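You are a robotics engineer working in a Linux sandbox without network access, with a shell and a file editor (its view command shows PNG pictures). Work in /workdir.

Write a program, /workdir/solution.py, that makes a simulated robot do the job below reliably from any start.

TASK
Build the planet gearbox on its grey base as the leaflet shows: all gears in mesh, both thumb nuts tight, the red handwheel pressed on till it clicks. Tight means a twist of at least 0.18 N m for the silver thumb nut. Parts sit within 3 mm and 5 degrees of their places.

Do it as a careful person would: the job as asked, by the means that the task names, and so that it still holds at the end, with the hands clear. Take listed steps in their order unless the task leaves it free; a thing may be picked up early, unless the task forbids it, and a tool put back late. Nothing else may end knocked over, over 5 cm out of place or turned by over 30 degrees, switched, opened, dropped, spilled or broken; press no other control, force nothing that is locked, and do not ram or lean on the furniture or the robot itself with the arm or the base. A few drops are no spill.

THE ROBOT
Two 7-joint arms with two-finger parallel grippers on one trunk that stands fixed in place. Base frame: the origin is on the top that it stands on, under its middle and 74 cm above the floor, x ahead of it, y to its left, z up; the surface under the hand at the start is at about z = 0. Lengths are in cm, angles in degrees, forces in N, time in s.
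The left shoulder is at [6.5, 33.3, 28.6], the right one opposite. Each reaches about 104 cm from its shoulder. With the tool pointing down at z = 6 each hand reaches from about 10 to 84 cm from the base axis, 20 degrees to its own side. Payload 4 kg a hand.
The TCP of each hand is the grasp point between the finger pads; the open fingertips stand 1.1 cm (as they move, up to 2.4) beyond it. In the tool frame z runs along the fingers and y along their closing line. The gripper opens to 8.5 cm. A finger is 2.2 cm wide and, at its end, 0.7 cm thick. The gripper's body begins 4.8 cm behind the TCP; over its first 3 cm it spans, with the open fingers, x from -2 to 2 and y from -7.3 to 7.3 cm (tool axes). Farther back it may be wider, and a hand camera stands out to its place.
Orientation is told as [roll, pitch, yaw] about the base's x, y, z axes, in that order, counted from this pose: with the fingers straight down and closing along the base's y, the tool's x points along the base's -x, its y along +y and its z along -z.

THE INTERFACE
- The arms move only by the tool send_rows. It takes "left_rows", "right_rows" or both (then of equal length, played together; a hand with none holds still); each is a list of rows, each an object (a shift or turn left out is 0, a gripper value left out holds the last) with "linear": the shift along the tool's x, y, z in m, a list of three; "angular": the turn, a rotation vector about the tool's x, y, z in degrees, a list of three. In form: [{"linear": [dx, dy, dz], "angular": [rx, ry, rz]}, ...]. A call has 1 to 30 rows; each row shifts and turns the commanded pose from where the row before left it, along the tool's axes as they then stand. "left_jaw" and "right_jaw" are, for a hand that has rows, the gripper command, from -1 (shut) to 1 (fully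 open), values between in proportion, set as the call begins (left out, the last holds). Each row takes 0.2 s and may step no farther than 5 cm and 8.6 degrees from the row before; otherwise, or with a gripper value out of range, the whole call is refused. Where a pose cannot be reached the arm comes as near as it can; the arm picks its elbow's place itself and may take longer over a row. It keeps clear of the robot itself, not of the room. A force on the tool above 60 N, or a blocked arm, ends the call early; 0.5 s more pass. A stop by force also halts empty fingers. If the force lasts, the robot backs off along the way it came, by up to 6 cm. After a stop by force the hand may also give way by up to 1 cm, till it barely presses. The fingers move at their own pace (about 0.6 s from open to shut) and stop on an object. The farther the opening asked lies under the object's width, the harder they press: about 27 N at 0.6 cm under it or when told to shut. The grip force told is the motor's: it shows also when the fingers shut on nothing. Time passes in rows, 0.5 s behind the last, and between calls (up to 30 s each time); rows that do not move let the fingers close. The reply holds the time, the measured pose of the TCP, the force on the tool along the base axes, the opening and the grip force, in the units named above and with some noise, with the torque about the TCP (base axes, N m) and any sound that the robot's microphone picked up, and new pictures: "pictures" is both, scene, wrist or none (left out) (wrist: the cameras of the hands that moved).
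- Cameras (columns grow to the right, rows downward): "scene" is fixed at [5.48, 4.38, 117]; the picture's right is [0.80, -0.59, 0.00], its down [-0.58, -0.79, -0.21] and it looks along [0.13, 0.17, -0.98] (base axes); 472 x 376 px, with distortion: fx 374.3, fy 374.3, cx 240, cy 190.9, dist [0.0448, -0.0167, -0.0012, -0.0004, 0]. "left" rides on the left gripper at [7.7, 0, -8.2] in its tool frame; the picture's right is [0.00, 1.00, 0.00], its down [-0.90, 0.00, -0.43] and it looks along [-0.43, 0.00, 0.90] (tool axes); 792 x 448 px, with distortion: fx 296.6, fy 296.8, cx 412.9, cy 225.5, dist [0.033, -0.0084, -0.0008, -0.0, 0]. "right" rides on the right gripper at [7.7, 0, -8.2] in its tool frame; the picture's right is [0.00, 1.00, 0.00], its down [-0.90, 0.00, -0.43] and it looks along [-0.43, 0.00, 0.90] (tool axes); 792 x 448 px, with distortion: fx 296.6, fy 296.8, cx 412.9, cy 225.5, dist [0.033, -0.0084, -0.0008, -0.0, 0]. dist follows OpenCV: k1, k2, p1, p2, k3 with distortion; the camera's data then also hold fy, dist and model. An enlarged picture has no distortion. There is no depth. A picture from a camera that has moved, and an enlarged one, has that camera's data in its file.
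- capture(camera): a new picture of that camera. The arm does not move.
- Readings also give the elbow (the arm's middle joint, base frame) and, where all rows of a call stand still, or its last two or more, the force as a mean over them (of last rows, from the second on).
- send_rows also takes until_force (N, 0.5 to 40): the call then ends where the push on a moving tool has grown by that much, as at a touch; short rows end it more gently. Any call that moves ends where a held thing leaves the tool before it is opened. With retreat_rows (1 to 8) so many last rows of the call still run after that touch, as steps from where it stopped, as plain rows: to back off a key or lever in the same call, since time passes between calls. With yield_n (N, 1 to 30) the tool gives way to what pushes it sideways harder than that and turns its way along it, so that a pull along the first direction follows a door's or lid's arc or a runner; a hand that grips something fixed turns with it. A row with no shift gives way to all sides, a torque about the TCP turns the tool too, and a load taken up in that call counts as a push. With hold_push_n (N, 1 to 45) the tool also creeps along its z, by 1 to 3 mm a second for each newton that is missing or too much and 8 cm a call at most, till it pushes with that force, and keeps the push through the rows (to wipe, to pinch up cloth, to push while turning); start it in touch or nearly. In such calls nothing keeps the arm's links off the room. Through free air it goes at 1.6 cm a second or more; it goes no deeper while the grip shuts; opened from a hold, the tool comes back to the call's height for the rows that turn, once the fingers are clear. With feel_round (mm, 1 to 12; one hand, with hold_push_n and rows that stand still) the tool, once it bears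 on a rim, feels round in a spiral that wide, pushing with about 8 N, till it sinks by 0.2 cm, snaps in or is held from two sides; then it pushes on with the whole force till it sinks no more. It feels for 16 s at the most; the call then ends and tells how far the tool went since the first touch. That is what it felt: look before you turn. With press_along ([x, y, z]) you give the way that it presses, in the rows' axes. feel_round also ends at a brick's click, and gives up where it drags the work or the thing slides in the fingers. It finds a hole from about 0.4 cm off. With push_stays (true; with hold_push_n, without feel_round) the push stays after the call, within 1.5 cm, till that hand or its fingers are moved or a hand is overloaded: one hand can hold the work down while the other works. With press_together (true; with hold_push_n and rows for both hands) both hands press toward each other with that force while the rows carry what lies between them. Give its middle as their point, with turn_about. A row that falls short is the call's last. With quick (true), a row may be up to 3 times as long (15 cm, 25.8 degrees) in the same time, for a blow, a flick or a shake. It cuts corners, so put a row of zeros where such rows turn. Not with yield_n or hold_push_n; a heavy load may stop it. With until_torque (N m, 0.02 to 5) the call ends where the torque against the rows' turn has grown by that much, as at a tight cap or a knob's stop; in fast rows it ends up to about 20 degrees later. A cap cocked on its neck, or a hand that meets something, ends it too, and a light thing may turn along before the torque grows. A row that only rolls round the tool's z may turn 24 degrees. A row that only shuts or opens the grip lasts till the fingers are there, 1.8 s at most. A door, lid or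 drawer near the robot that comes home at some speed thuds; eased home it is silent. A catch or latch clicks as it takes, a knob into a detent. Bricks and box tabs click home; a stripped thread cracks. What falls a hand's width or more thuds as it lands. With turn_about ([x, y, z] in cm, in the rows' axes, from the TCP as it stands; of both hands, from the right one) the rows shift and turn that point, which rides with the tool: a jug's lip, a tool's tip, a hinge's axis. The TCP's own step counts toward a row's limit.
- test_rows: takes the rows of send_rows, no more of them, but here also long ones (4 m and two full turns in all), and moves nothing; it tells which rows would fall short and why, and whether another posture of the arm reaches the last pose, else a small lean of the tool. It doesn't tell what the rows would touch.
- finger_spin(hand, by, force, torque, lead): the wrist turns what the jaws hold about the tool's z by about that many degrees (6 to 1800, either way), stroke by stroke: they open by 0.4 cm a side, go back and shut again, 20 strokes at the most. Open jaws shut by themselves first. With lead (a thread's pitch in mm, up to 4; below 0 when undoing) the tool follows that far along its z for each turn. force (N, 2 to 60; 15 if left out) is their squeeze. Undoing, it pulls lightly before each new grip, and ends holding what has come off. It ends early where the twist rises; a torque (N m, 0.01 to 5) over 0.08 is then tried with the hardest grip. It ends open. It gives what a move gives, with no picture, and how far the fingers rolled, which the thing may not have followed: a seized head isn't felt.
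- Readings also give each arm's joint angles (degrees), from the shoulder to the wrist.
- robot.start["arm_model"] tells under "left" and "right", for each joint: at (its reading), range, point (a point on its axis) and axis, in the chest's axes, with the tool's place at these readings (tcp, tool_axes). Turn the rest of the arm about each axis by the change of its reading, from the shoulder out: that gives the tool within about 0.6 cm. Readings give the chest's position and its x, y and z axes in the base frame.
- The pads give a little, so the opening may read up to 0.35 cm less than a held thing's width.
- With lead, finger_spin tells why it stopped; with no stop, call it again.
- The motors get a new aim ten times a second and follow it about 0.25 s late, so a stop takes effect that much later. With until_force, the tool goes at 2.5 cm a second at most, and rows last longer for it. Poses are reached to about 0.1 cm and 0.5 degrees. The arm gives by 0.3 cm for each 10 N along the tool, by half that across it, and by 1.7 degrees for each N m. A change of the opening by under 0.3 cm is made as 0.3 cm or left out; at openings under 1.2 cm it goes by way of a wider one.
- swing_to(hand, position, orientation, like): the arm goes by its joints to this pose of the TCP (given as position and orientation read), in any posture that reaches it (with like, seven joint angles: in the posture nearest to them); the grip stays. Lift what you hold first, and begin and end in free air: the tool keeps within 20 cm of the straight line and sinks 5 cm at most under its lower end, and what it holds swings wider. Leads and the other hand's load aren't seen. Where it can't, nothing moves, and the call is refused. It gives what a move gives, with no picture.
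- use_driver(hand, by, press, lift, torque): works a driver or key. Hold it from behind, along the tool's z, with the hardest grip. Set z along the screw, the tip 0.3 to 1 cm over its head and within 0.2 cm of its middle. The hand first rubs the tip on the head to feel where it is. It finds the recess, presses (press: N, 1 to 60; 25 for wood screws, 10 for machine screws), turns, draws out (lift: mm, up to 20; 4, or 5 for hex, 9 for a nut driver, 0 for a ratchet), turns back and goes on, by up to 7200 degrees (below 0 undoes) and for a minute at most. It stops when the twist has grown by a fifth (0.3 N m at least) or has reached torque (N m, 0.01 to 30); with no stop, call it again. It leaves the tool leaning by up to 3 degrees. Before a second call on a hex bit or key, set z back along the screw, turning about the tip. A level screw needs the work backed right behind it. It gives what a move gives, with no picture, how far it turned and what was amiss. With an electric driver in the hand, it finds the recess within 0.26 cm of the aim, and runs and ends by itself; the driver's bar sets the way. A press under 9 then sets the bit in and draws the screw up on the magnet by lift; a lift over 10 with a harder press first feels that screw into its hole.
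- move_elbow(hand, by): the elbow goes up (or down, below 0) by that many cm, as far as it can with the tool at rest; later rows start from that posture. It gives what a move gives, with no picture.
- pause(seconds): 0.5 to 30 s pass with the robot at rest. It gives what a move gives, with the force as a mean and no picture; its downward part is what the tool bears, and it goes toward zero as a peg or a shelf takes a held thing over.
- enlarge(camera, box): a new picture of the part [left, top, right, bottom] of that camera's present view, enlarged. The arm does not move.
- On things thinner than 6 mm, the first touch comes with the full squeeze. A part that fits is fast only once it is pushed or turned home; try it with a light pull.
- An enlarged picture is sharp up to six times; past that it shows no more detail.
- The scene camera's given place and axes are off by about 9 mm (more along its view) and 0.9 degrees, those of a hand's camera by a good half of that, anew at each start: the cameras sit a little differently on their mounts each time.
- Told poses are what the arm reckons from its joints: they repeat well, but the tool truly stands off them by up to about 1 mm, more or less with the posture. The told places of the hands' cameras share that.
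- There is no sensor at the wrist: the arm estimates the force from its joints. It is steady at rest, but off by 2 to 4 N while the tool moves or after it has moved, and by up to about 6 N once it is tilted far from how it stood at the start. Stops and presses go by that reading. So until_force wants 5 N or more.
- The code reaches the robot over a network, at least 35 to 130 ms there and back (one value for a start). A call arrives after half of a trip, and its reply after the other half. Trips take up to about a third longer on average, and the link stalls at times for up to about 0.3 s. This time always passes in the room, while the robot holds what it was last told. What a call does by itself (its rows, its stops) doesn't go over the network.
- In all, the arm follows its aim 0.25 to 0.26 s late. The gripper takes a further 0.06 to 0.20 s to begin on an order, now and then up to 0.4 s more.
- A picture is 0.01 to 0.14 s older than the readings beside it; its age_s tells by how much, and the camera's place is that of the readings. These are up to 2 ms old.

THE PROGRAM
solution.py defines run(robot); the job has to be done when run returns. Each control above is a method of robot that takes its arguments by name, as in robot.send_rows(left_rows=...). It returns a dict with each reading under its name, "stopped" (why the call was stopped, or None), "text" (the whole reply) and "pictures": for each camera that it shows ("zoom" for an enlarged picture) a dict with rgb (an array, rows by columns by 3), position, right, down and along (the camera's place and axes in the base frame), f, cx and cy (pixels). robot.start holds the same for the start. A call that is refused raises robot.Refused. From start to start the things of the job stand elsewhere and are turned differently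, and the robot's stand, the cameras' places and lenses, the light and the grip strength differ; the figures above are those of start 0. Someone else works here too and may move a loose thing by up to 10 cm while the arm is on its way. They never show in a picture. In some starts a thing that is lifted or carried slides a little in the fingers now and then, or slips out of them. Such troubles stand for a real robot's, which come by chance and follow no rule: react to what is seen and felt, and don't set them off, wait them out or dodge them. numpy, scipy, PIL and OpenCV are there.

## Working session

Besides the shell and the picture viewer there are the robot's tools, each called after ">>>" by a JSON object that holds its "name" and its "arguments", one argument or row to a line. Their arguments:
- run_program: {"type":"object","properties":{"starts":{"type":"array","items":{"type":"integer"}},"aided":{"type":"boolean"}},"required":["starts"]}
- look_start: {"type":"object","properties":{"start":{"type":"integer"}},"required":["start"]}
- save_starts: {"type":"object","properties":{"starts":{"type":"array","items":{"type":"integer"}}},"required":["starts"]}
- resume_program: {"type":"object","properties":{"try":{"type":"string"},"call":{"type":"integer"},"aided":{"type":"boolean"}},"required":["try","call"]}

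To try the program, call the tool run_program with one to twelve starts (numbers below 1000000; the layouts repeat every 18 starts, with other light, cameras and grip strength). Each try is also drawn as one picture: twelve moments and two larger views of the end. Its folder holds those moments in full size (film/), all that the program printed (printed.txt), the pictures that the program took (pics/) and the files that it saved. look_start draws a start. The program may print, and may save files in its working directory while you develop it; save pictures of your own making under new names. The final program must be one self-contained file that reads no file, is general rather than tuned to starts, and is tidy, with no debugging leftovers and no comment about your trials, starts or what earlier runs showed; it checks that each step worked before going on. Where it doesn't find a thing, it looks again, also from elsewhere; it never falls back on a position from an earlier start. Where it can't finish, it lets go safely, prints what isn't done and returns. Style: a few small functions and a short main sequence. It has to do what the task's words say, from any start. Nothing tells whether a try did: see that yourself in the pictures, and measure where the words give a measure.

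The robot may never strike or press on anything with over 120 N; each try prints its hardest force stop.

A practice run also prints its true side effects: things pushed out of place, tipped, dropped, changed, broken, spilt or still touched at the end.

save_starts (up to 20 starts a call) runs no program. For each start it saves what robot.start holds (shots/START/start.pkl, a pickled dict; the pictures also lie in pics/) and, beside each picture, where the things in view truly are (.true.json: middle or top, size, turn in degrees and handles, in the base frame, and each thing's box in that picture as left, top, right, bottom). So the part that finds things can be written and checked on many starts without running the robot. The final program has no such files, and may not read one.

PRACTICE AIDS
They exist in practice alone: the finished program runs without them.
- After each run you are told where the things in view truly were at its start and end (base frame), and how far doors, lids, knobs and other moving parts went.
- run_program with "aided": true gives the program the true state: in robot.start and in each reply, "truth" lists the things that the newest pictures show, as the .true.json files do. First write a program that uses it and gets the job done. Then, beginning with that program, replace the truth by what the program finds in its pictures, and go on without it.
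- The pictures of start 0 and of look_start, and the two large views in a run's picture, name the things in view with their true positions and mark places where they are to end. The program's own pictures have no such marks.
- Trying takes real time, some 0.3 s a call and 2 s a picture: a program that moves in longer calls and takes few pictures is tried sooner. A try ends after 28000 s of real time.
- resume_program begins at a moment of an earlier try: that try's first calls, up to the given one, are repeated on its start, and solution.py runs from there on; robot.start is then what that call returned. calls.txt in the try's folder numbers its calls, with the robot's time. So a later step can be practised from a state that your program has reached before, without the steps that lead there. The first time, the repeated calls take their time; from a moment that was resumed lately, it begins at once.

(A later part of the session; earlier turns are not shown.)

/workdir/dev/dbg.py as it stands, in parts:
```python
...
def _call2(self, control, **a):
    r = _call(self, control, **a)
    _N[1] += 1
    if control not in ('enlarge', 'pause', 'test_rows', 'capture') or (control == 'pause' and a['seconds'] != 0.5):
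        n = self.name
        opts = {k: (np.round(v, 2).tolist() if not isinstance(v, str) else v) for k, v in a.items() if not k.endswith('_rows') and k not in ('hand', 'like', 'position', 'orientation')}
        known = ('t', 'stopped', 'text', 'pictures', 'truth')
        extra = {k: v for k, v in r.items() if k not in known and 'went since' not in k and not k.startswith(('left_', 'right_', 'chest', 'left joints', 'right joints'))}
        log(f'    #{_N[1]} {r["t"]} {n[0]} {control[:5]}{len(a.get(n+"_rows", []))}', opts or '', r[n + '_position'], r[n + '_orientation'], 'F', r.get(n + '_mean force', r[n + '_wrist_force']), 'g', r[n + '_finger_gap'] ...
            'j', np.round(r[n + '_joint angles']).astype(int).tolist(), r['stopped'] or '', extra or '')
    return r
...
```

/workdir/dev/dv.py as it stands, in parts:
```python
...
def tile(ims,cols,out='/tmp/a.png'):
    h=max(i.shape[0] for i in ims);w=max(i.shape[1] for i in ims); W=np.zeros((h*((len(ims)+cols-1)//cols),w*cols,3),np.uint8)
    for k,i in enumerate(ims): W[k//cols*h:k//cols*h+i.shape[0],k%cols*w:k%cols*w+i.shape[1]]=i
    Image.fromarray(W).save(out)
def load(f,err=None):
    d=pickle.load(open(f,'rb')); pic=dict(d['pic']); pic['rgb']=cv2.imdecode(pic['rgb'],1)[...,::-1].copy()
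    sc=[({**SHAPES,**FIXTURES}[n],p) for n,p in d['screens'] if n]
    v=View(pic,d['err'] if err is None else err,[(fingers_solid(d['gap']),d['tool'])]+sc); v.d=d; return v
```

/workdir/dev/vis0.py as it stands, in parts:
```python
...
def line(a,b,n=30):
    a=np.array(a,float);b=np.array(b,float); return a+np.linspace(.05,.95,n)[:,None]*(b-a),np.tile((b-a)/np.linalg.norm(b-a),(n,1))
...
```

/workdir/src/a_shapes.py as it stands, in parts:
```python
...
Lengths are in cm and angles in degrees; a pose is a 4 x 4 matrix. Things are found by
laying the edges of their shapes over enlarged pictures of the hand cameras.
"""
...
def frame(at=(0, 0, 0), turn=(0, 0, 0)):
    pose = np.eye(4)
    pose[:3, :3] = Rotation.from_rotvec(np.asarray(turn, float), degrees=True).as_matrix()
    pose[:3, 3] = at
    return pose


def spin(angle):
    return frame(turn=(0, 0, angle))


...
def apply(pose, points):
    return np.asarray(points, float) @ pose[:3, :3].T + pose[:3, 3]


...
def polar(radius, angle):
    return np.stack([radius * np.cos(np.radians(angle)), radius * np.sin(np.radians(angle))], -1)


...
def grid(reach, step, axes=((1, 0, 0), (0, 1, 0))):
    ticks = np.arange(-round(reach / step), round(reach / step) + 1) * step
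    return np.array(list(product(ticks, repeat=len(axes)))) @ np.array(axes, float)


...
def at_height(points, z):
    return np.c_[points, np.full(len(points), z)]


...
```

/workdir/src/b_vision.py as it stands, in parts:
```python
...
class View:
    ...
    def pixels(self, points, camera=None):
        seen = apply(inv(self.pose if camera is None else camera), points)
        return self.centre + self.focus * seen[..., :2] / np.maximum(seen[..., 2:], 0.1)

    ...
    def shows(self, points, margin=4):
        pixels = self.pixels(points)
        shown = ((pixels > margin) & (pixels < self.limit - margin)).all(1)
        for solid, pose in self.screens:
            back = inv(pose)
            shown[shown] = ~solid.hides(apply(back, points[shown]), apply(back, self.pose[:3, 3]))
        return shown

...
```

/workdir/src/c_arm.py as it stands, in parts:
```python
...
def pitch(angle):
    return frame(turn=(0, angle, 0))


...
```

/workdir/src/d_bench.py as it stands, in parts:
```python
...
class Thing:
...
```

```bash
cd /workdir/dev && cat >> dv.py <<'EOF'
_NAMES = dict(axle='steel axle', sun='sun gear', planet='planet gear', ring='ring gear', spacer='black spacer', plate='bridge plate', bush='collar bush', nut='silver thumb nut', wheel='handwheel', holder='axle holder', leaflet='gearbox leaflet')
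def truth(s):
    out=[]
    for f in glob.glob(f'/workdir/shots/{s}/pics/*.true.json'):
        for t in json.load(open(f))['things']:
            for k,n in _NAMES.items():
                if n in t['name'] and not any(o.kind==k and norm(o.c-t['centre'])<1 for o in out):
                    pose=frame((*t['centre'][:2],0))@spin(t['yaw']+90)
                    if k=='plate': pose=pose@frame((-.9,0,0))
                    if k=='leaflet': pose=pose@frame(turn=(90,0,0))
                    th=Thing(k,pose); th.c=np.array(t['centre']); th.tilt=t['tilt']; out.append(th)
    return out
def scans(run):
    return [v for v in map(load,sorted(glob.glob(f'/workdir/runs/{run}/v*.pkl'))) if v.d['who']=='look_down']
EOF
cat > t9.py <<'EOF'
from dv import *
runs=['015_start11']+[f'016_start{s}' for s in (0,5,7,8,12,14)]
P=dict(axle=[(0,0,2),(0,0,3)],sun=polar(1.2,np.arange(0,360,30)),planet=polar(1.3,np.arange(0,360,30)),ring=polar(6.3,np.arange(0,360,30)),spacer=polar(.75,np.arange(0,360,30)),plate=[(0,6),(0,-6),(0,3),(2,2),(2,-2),(0,-3)],bush=polar(1,np.arange(0,360,30)),nut=polar(.95,np.arange(0,360,30)),wheel=polar(1.6,np.arange(0,360,30)),holder=[(1.5,y) for y in range(-8,9,2)])
Z=dict(sun=2.2,planet=1.2,ring=1.4,spacer=2.5,plate=.9,bush=1.7,nut=1.7,wheel=2.3,holder=1.6)
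st={k:[] for k in P}; tab=[]
for r in runs:
    T=truth(int(r.split('start')[1]))
    for v in scans(r):
        sp=apply(v.d['base'],grid(56,2)-(0,0,1.6)); sp=sp[abs(sp[:,0]-v.d['base'][0,3])<37]; sp=sp[v.shows(sp)]
        u=v.pixels(sp).astype(int); bg=v.tones[u[:,1],u[:,0]]; m=np.median(bg,0); tab.append(np.r_[m,np.percentile(bg[:,1:]-m[1:],[15,85],axis=0).ravel(),(v.rgb[u[:,1],u[:,0]].max(1)>250).mean()])
        for t in T:
            if t.kind in P and not t.tilt:
                p=apply(t.pose,P[t.kind] if t.kind=='axle' else at_height(P[t.kind],Z[t.kind]))
                if v.shows(p).all():
                    u=v.pixels(p).astype(int); st[t.kind].append(np.median(v.tones[u[:,1],u[:,0]],0)-m)
for k,a in st.items(): print(k,len(a),*[np.percentile(np.array(a)[:,i],[0,10,50,90,100]) for i in range(3)])
print(np.percentile(tab,[0,10,50,90,100],axis=0))
EOF
python3 t9.py; cd ..; grep -e LEAF -e NOROUTE runs/016_*/log.txt | cut -c1-200
```

```text
axle 24 [-0.56 -0.36 -0.25  0.46  0.7 ] [-0.1  -0.06  0.01  0.02  0.1 ] [-0.05 -0.03 -0.01  0.09  0.14]
sun 5 [-0.29 -0.29 -0.2  -0.07 -0.01] [0.57 0.58 0.62 0.72 0.72] [-0.5  -0.48 -0.41 -0.23 -0.23]
planet 36 [-0.7  -0.64 -0.49 -0.22 -0.15] [-0.71 -0.68 -0.58 -0.33 -0.27] [0.37 0.41 0.53 0.56 0.56]
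ring 6 [-0.09 -0.06  0.01  0.04  0.06] [0.17 0.18 0.19 0.2  0.21] [-0.24 -0.24 -0.23 -0.21 -0.21]
spacer 20 [-0.84 -0.78 -0.63 -0.34 -0.31] [-0.06 -0.06 -0.04 -0.04 -0.03] [0.08 0.08 0.09 0.1  0.1 ]
plate 12 [-0.19 -0.17 -0.08 -0.03 -0.02] [-0.14 -0.13 -0.13 -0.11 -0.11] [-0.02 -0.01 -0.01  0.    0.01]
bush 13 [-0.36 -0.25 -0.12  0.07  0.31] [-0.06  0.22  0.28  0.3   0.3 ] [-0.62 -0.61 -0.58 -0.52 -0.32]
nut 22 [-0.02  0.02  0.27  0.39  0.44] [-0.06 -0.06 -0.05 -0.05 -0.04] [0.07 0.07 0.09 0.09 0.09]
wheel 13 [-0.63 -0.63 -0.51 -0.35 -0.27] [0.92 1.08 1.33 1.5  1.57] [-0.04 -0.02  0.02  0.04  0.05]
holder 9 [-0.31 -0.27 -0.2  -0.18 -0.13] [0.3  0.31 0.33 0.35 0.36] [-0.29 -0.25 -0.22 -0.18 -0.17]
[[ 4.72 -0.06 -0.17 -0.02 -0.03  0.01  0.    0.  ]
 [ 4.79 -0.01 -0.15 -0.01 -0.02  0.01  0.01  0.  ]
 [ 4.95  0.07 -0.13 -0.01 -0.01  0.01  0.01  0.  ]
 [ 5.12  0.15 -0.08 -0.01 -0.01  0.02  0.01  0.  ]
 [ 5.37  0.17 -0.06 -0.   -0.    0.02  0.04  0.01]]
runs/016_start0/log.txt:LEAFLET [61.15 21.1  -0.03] 2.9712462829732753 0.5982336
runs/016_start12/log.txt:LEAFLET [61.65 -9.05 -0.01] -6.814950772972219 0.45897532
runs/016_start14/log.txt:LEAFLET [58.71 11.66  0.02] -5.246503359625941 0.5556939
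runs/016_start14/log.txt:NOROUTE left [60.2  38.98 26.34] [ -3.64  27.35  82.18  20.    62.7  108.16] [ 2.59 47.33 27.94] [103.4  -21.54 127.84  -0.    73.7   23.4 ]
runs/016_start14/log.txt:NOROUTE left [60.2  38.98 26.34] [ -3.64  27.35  82.18  20.    62.7  108.16] [ 2.59 47.33 27.94] [103.4  -21.54 127.84  -0.    73.7    3.4 ]
runs/016_start14/log.txt:NOROUTE left [60.2  38.98 26.34] [ -3.64  27.35  82.18  20.    62.7  108.16] [ 2.59 47.33 27.94] [103.4  -21.54 127.84  -0.    73.7  -16.6 ]
runs/016_start14/log.txt:NOROUTE left [60.2  38.98 26.34] [ -3.64  27.35  82.18  20.    62.7  108.16] [ 2.59 47.33 31.94] [103.4  -22.94 121.05  -0.    81.89  23.4 ]
runs/016_start14/log.txt:NOROUTE left [60.2  38.98 26.34] [ -3.64  27.35  82.18  20.    62.7  108.16] [ 2.59 47.33 31.94] [103.4  -22.94 121.05  -0.    81.89   3.4 ]
runs/016_start14/log.txt:NOROUTE left [60.2  38.98 26.34] [ -3.64  27.35  82.18  20.    62.7  108.16] [ 2.59 47.33 31.94] [103.4  -22.94 121.05  -0.    81.89 -16.6 ]
runs/016_start14/log.txt:NOROUTE left [37.37 29.2  27.97] [ -6.91   3.26 108.51   0.    68.22  33.19] [-4.78 17.27 26.28] [-129.97    2.58  116.42    3.46   80.73    8.88]
runs/016_start5/log.txt:LEAFLET [56.68 -2.54 -0.03] -5.299982360108794 0.46351892
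runs/016_start5/log.txt:NOROUTE left [27.44 35.09 27.94] [  5.43 -10.85 121.35   0.1   69.48 105.39] [-4.22 23.44 26.21] [-121.08   -5.77  124.56   -7.17   80.04  -18.66]
runs/016_start7/log.txt:LEAFLET [61.71 10.7  -0.02] -2.081000171203603 0.5610455
runs/016_start8/log.txt:LEAFLET [56.63 12.95  0.03] 0.7560916785471488 0.5977735
runs/016_start8/log.txt:NOROUTE left [29.33 55.14 28.04] [ 43.52   3.91 107.67  -0.03  68.32 103.53] [-0.77 56.1  28.  ] [106.35  -7.16 118.36   0.    68.79 106.35]
runs/016_start8/log.txt:NOROUTE left [29.33 55.14 28.04] [ 43.52   3.91 107.67  -0.03  68.32 103.53] [-0.77 56.1  28.  ] [106.35  -7.16 118.36   0.    68.79  86.35]
runs/016_start8/log.txt:NOROUTE left [29.33 55.14 28.04] [ 43.52   3.91 107.67  -0.03  68.32 103.53] [-0.77 56.1  28.  ] [106.35  -7.16 118.36   0.    68.79 126.35]
runs/016_start8/log.txt:NOROUTE left [29.33 55.14 28.04] [ 43.52   3.91 107.67  -0.03  68.32 103.53] [-0.77 56.1  28.  ] [106.35  -7.16 118.36   0.    68.79 146.35]
runs/016_start8/log.txt:NOROUTE left [29.33 55.14 28.04] [ 43.52   3.91 107.67  -0.03  68.32 103.53] [-0.77 56.1  28.  ] [106.35  -7.16 118.36  -0.    68.79 -53.65]
runs/016_start8/log.txt:NOROUTE left [29.33 55.14 28.04] [ 43.52   3.91 107.67  -0.03  68.32 103.53] [-0.77 56.1  28.  ] [106.35  -7.16 118.36  -0.    68.79 -73.65]
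runs/016_start8/log.txt:NOROUTE left [29.33 55.14 28.04] [ 43.52   3.91 107.67  -0.03  68.32 103.53] [-0.77 56.1  28.  ] [106.35  -7.16 118.36   0.    68.79 -93.65]
runs/016_start8/log.txt:NOROUTE left [29.33 55.14 28.04] [ 43.52   3.91 107.67  -0.03  68.32 103.53] [-0.77 56.1  28.  ] [ 106.35   -7.16  118.36    0.     68.79 -113.65]
runs/016_start8/log.txt:NOROUTE right [ 26.97 -69.4   47.95] [-60.05  17.04  54.23  -0.   108.93  -0.15] [-8.8  42.19 22.94] [111.6   52.6   48.09 -31.32  59.86  62.93]
runs/016_start8/log.txt:NOROUTE right [ 26.97 -69.4   47.95] [-60.05  17.04  54.23  -0.   108.93  -0.15] [-8.8  42.19 22.94] [ 111.6    52.6    48.09  -31.32   59.86 -117.07]
runs/016_start8/log.txt:NOROUTE right [ 26.97 -69.4   47.95] [-60.05  17.04  54.23  -0.   108.93  -0.15] [-9.95 40.2  26.22] [113.24  49.12  49.19 -31.12  62.74  63.09]
runs/016_start8/log.txt:NOROUTE right [ 26.97 -69.4   47.95] [-60.05  17.04  54.23  -0.   108.93  -0.15] [-9.95 40.2  26.22] [ 113.24   49.12   49.19  -31.12   62.74 -116.91]
runs/016_start8/log.txt:NOROUTE left [56.6  52.24 27.99] [ 20.84  33.08  65.88  -0.04  80.85 100.75] [-2.64 53.07 28.01] [113.3  -10.41 120.9    0.    69.51  93.3 ]
runs/016_start8/log.txt:NOROUTE left [56.6  52.24 27.99] [ 20.84  33.08  65.88  -0.04  80.85 100.75] [-2.64 53.07 28.01] [113.3  -10.41 120.9    0.    69.51 113.3 ]
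runs/016_start8/log.txt:NOROUTE left [56.6  52.24 27.99] [ 20.84  33.08  65.88  -0.04  80.85 100.75] [-2.64 53.07 28.01] [113.3  -10.41 120.9   -0.    69.51  73.3 ]
runs/016_start8/log.txt:NOROUTE left [56.6  52.24 27.99] [ 20.84  33.08  65.88  -0.04  80.85 100.75] [-2.64 53.07 28.01] [113.3  -10.41 120.9    0.    69.51 133.3 ]
runs/016_start8/log.txt:NOROUTE left [56.6  52.24 27.99] [ 20.84  33.08  65.88  -0.04  80.85 100.75] [-2.64 53.07 28.01] [113.3  -10.41 120.9   -0.    69.51  53.3 ]
runs/016_start8/log.txt:NOROUTE left [56.6  52.24 27.99] [ 20.84  33.08  65.88  -0.04  80.85 100.75] [-2.64 53.07 28.01] [113.3  -10.41 120.9    0.    69.51 153.3 ]
runs/016_start8/log.txt:NOROUTE left [56.6  52.24 27.99] [ 20.84  33.08  65.88  -0.04  80.85 100.75] [-2.64 53.07 28.01] [113.3  -10.41 120.9   -0.    69.51  33.3 ]
runs/016_start8/log.txt:NOROUTE left [56.6  52.24 27.99] [ 20.84  33.08  65.88  -0.04  80.85 100.75] [-2.64 53.07 28.01] [113.3  -10.41 120.9   -0.    69.51  13.3 ]
runs/016_start8/log.txt:NOROUTE right [ 26.97 -69.4   47.95] [-60.05  17.04  54.23  -0.   108.93  -0.15] [-10.67  39.16  22.94] [114.23  49.1   55.31 -33.24  58.09  67.77]
runs/016_start8/log.txt:NOROUTE right [ 26.97 -69.4   47.95] [-60.05  17.04  54.23  -0.   108.93  -0.15] [-10.67  39.16  22.94] [ 114.23   49.1    55.31  -33.24   58.09 -112.23]
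runs/016_start8/log.txt:NOROUTE right [ 26.97 -69.4   47.95] [-60.05  17.04  54.23  -0.   108.93  -0.15] [-11.82  37.17  26.22] [115.98  45.77  55.88 -32.81  61.33  67.69]
runs/016_start8/log.txt:NOROUTE right [ 26.97 -69.4   47.95] [-60.05  17.04  54.23  -0.   108.93  -0.15] [-11.82  37.17  26.22] [ 115.98   45.77   55.88  -32.81   61.33 -112.31]
runs/016_start8/log.txt:NOROUTE left [56.6  52.24 27.99] [ 20.84  33.08  65.88  -0.04  80.85 100.75] [-3.98 51.57 28.01] [118.25 -11.56 121.74   0.    69.83  98.25]
runs/016_start8/log.txt:NOROUTE left [56.6  52.24 27.99] [ 20.84  33.08  65.88  -0.04  80.85 100.75] [-3.98 51.57 28.01] [118.25 -11.56 121.74   0.    69.83 118.25]
runs/016_start8/log.txt:NOROUTE left [56.6  52.24 27.99] [ 20.84  33.08  65.88  -0.04  80.85 100.75] [-3.98 51.57 28.01] [118.25 -11.56 121.74  -0.    69.83  78.25]
runs/016_start8/log.txt:NOROUTE left [56.6  52.24 27.99] [ 20.84  33.08  65.88  -0.04  80.85 100.75] [-3.98 51.57 28.01] [118.25 -11.56 121.74   0.    69.83 138.25]
runs/016_start8/log.txt:NOROUTE left [56.6  52.24 27.99] [ 20.84  33.08  65.88  -0.04  80.85 100.75] [-3.98 51.57 28.01] [118.25 -11.56 121.74  -0.    69.83  58.25]
runs/016_start8/log.txt:NOROUTE left [56.6  52.24 27.99] [ 20.84  33.08  65.88  -0.04  80.85 100.75] [-3.98 51.57 28.01] [118.25 -11.56 121.74   0.    69.83 158.25]
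runs/016_start8/log.txt:NOROUTE left [56.6  52.24 27.99] [ 20.84  33.08  65.88  -0.04  80.85 100.75] [-3.98 51.57 28.01] [118.25 -11.56 121.74  -0.    69.83  38.25]
runs/016_start8/log.txt:NOROUTE left [56.6  52.24 27.99] [ 20.84  33.08  65.88  -0.04  80.85 100.75] [-3.98 51.57 28.01] [118.25 -11.56 121.74  -0.    69.83  18.25]
runs/016_start8/log.txt:NOROUTE right [ 26.97 -69.4   47.95] [-60.05  17.04  54.23  -0.   108.93  -0.15] [-12.01  37.66  22.95] [115.93  47.85  57.85 -34.1   57.93  70.24]
runs/016_start8/log.txt:NOROUTE right [ 26.97 -69.4   47.95] [-60.05  17.04  54.23  -0.   108.93  -0.15] [-12.01  37.66  22.95] [ 115.93   47.85   57.85  -34.1    57.93 -109.76]
runs/016_start8/log.txt:NOROUTE right [ 26.97 -69.4   47.95] [-60.05  17.04  54.23  -0.   108.93  -0.15] [-13.15  35.67  26.22] [117.74  44.6   58.17 -33.56  61.33  70.04]
runs/016_start8/log.txt:NOROUTE right [ 26.97 -69.4   47.95] [-60.05  17.04  54.23  -0.   108.93  -0.15] [-13.15  35.67  26.22] [ 117.74   44.6    58.17  -33.56   61.33 -109.96]
runs/016_start8/log.txt:NOROUTE left [56.6  52.24 27.99] [ 20.84  33.08  65.88  -0.04  80.85 100.75] [-2.65 46.99 28.01] [121.71 -18.76 126.27   0.    72.5  101.71]
runs/016_start8/log.txt:NOROUTE left [56.6  52.24 27.99] [ 20.84  33.08  65.88  -0.04  80.85 100.75] [-2.65 46.99 28.01] [121.71 -18.76 126.27   0.    72.5   81.71]
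runs/016_start8/log.txt:NOROUTE left [56.6  52.24 27.99] [ 20.84  33.08  65.88  -0.04  80.85 100.75] [-2.65 46.99 28.01] [121.71 -18.76 126.27  -0.    72.5   61.71]
runs/016_start8/log.txt:NOROUTE left [56.6  52.24 27.99] [ 20.84  33.08  65.88  -0.04  80.85 100.75] [-2.65 46.99 28.01] [121.71 -18.76 126.27  -0.    72.5   21.71]
runs/016_start8/log.txt:NOROUTE left [56.6  52.24 27.99] [ 20.84  33.08  65.88  -0.04  80.85 100.75] [-2.65 46.99 28.01] [121.71 -18.76 126.27  -0.    72.5    1.71]
runs/016_start8/log.txt:NOROUTE left [56.6  52.24 27.99] [ 20.84  33.08  65.88  -0.04  80.85 100.75] [-2.65 46.99 28.01] [121.71 -18.76 126.27  -0.    72.5  -18.29]
runs/016_start8/log.txt:NOROUTE left [56.6  52.24 27.99] [ 20.84  33.08  65.88  -0.04  80.85 100.75] [-2.65 46.99 28.01] [121.71 -18.76 126.27  -0.    72.5  -38.29]
runs/016_start8/log.txt:NOROUTE left [56.6  52.24 27.99] [ 20.84  33.08  65.88  -0.04  80.85 100.75] [-2.65 46.99 28.01] [121.71 -18.76 126.27  -0.    72.5  -78.29]
runs/016_start8/log.txt:NOROUTE right [ 26.97 -69.4   47.95] [-60.05  17.04  54.23  -0.   108.93  -0.15] [-10.68  33.09  22.95] [116.74  41.16  71.17 -36.93  52.97  75.67]
runs/016_start8/log.txt:NOROUTE right [ 26.97 -69.4   47.95] [-60.05  17.04  54.23  -0.   108.93  -0.15] [-14.95  36.67  22.95] [120.67  59.67  33.09 -34.82  82.39  83.92]
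runs/016_start8/log.txt:NOROUTE right [ 26.97 -69.4   47.95] [-60.05  17.04  54.23  -0.   108.93  -0.15] [-14.95  36.67  22.95] [120.67  59.67  33.09 -34.82  82.39 -96.08]
runs/016_start8/log.txt:NOROUTE right [ 26.97 -69.4   47.95] [-60.05  17.04  54.23  -0.   108.93  -0.15] [-10.68  33.09  22.95] [ 116.74   41.16   71.17  -36.93   52.97 -104.33]
runs/016_start8/log.txt:NOROUTE right [ 26.97 -69.4   47.95] [-60.05  17.04  54.23  -0.   108.93  -0.15] [-11.82  31.1   26.23] [118.72  37.85  71.11 -35.87  56.78  75.05]
runs/016_start8/log.txt:NOROUTE right [ 26.97 -69.4   47.95] [-60.05  17.04  54.23  -0.   108.93  -0.15] [-16.71  35.2   26.23] [122.59  58.75  29.11 -34.7   87.52  82.7 ]
runs/016_start8/log.txt:NOROUTE right [ 26.97 -69.4   47.95] [-60.05  17.04  54.23  -0.   108.93  -0.15] [-16.71  35.2   26.23] [122.59  58.75  29.11 -34.7   87.52 -97.3 ]
runs/016_start8/log.txt:NOROUTE right [ 26.97 -69.4   47.95] [-60.05  17.04  54.23  -0.   108.93  -0.15] [-11.82  31.1   26.23] [ 118.72   37.85   71.11  -35.87   56.78 -104.95]
runs/016_start8/log.txt:NOROUTE left [56.6  52.24 27.99] [ 20.84  33.08  65.88  -0.04  80.85 100.75] [-2.94 43.85 28.02] [129.47 -22.69 128.25  -0.    74.44   9.47]
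runs/016_start8/log.txt:NOROUTE left [56.6  52.24 27.99] [ 20.84  33.08  65.88  -0.04  80.85 100.75] [-2.94 43.85 28.02] [129.47 -22.69 128.25  -0.    74.44 -10.53]
runs/016_start8/log.txt:NOROUTE left [56.6  52.24 27.99] [ 20.84  33.08  65.88  -0.04  80.85 100.75] [-2.94 43.85 32.02] [129.47 -24.01 121.41  -0.    82.6    9.47]
runs/016_start8/log.txt:NOROUTE left [56.6  52.24 27.99] [ 20.84  33.08  65.88  -0.04  80.85 100.75] [-2.94 43.85 32.02] [129.47 -24.01 121.41  -0.    82.6  -10.53]
runs/016_start8/log.txt:NOROUTE left [54.93 34.29 28.01] [ 1.44 26.07 77.57  0.11 76.56  1.32] [ 1.17 20.23 28.04] [-110.73  -23.37  128.52   -0.     74.86    9.27]
runs/016_start8/log.txt:NOROUTE left [54.93 34.29 28.01] [ 1.44 26.07 77.57  0.11 76.56  1.32] [ 1.17 20.23 28.04] [-110.73  -23.37  128.52   -0.     74.86  -10.73]
runs/016_start8/log.txt:NOROUTE left [54.93 34.29 28.01] [ 1.44 26.07 77.57  0.11 76.56  1.32] [ 1.17 20.23 32.04] [-110.73  -24.65  121.65   -0.     83.      9.27]
runs/016_start8/log.txt:NOROUTE left [54.93 34.29 28.01] [ 1.44 26.07 77.57  0.11 76.56  1.32] [ 1.17 20.23 32.04] [-110.73  -24.65  121.65   -0.     83.    -10.73]
runs/016_start8/log.txt:NOROUTE right [ 26.97 -69.4   47.95] [-60.05  17.04  54.23  -0.   108.93  -0.15] [ -5.36 -17.77  28.08] [126.71 -14.78 123.76  -0.    71.02   6.71]
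runs/016_start8/log.txt:NOROUTE right [ 26.97 -69.4   47.95] [-60.05  17.04  54.23  -0.   108.93  -0.15] [ -5.36 -17.77  28.08] [126.71 -14.78 123.76  -0.    71.02 -13.29]
runs/016_start8/log.txt:NOROUTE right [ 26.97 -69.4   47.95] [-60.05  17.04  54.23  -0.   108.93  -0.15] [ -5.36 -17.77  28.08] [126.71 -14.78 123.76  -0.    71.02 -33.29]
runs/016_start8/log.txt:NOROUTE right [ 26.97 -69.4   47.95] [-60.05  17.04  54.23  -0.   108.93  -0.15] [ -5.36 -17.77  28.08] [126.71 -14.78 123.76  -0.    71.02 -53.29]
runs/016_start8/log.txt:NOROUTE right [ 26.97 -69.4   47.95] [-60.05  17.04  54.23  -0.   108.93  -0.15] [ -5.36 -17.77  28.08] [126.71 -14.78 123.76  -0.    71.02 -73.29]
runs/016_start8/log.txt:NOROUTE right [ 26.97 -69.4   47.95] [-60.05  17.04  54.23  -0.   108.93  -0.15] [ -5.36 -17.77  28.08] [126.71 -14.78 123.76  -0.    71.02  86.71]
runs/016_start8/log.txt:NOROUTE right [ 26.97 -69.4   47.95] [-60.05  17.04  54.23  -0.   108.93  -0.15] [ -5.36 -17.77  28.08] [126.71 -14.78 123.76   0.    71.02 -93.29]
runs/016_start8/log.txt:NOROUTE right [ 26.97 -69.4   47.95] [-60.05  17.04  54.23  -0.   108.93  -0.15] [ -5.36 -17.77  28.08] [126.71 -14.78 123.76   0.    71.02 106.71]
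runs/016_start8/log.txt:NOROUTE left [40.5  -8.95 28.04] [-50.53  33.74  64.64  -0.07  81.93 -30.52] [ -5.36 -17.77  28.08] [-102.61   30.16   70.72   -0.     79.12  -22.61]
runs/016_start8/log.txt:NOROUTE left [40.5  -8.95 28.04] [-50.53  33.74  64.64  -0.07  81.93 -30.52] [ -5.36 -17.77  28.08] [-102.61   30.16   70.72   -0.     79.12  -42.61]
runs/016_start8/log.txt:NOROUTE left [40.5  -8.95 28.04] [-50.53  33.74  64.64  -0.07  81.93 -30.52] [ -5.36 -17.77  28.08] [-102.61   30.16   70.72   -0.     79.12   -2.61]
runs/016_start8/log.txt:NOROUTE left [40.5  -8.95 28.04] [-50.53  33.74  64.64  -0.07  81.93 -30.52] [ -5.36 -17.77  28.08] [-102.61   30.16   70.72   -0.     79.12  -62.61]
runs/016_start8/log.txt:NOROUTE left [40.5  -8.95 28.04] [-50.53  33.74  64.64  -0.07  81.93 -30.52] [ -5.36 -17.77  28.08] [-102.61   30.16   70.72   -0.     79.12   17.39]
```

```bash
cd /workdir/dev && cat > t10.py <<'EOF'
from dv import *
print([np.round(pickle.load(open(f'/workdir/shots/{s}/start.pkl','rb'))['pictures']['scene']['position']).astype(int).tolist() for s in range(18)])
ims=[]
for r in ['016_start0','016_start8']:
    T=[t for t in truth(int(r.split('start')[1])) if t.kind=='leaflet'][0]
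    v=load(f'/workdir/runs/{r}/v014.pkl')
    F=T.pose@frame(turn=(-90,0,0))@frame((-9.65,0,0))@pitch(-55)
    S=13; a=35-np.arange(37*S)/S; b=23-np.arange(46*S)/S
    P=np.stack(np.broadcast_arrays(a[:,None],b[None],0),-1)
    u=v.pixels(apply(F,P)).astype(np.float32); im=cv2.remap(v.rgb,u[...,0],u[...,1],cv2.INTER_CUBIC)
    for x in range(0,35,5): cv2.putText(im,str(x),(0,(35-x)*S+4),0,.4,(255,0,0)); cv2.line(im,(18,(35-x)*S),(26,(35-x)*S),(255,0,0))
    for y in range(-20,21,5): cv2.putText(im,str(y),((23-y)*S-8,10),0,.4,(255,0,0)); cv2.line(im,((23-y)*S,12),((23-y)*S,22),(255,0,0))
    ims.append(im)
    g=im.astype(float).mean(2); 
    from scipy.signal import find_peaks
    from scipy.ndimage import gaussian_filter1d as gf
    for ax,co in ((1,a),(0,b)):
        d=np.median(gf(g,1.2,axis=1-ax,order=2),ax); print(co[find_peaks(d,height=0.8)[0]].round(1))
for r in ['016_start8','016_start14']:
    ims.append(np.array(Image.open(f'/workdir/runs/{r}/film.png').convert('RGB'))[600:1000,50:640])
tile(ims,2)
EOF
python3 t10.py
```

```text
[[5, 4, 117], [-14, -30, 93], [8, -86, 38], [-1, -6, 119], [-5, -6, 106], [-24, -103, 53], [-37, -146, 60], [-40, -139, 54], [-17, -13, 111], [-43, -61, 52], [-53, -155, 55], [-34, -140, 44], [-21, -86, 46], [-6, 32, 113], [-14, -25, 112], [0, -78, 34], [-3, 7, 117], [-69, -92, 63]]
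[31.2 27.8 18.5  9.5  0.9  0.5  0.1]
[-0.1]
[31.4 30.9 28.3 27.9 27.5 18.6 18.2  9.6  1.1  0.6  0.2]
[0.2]
```

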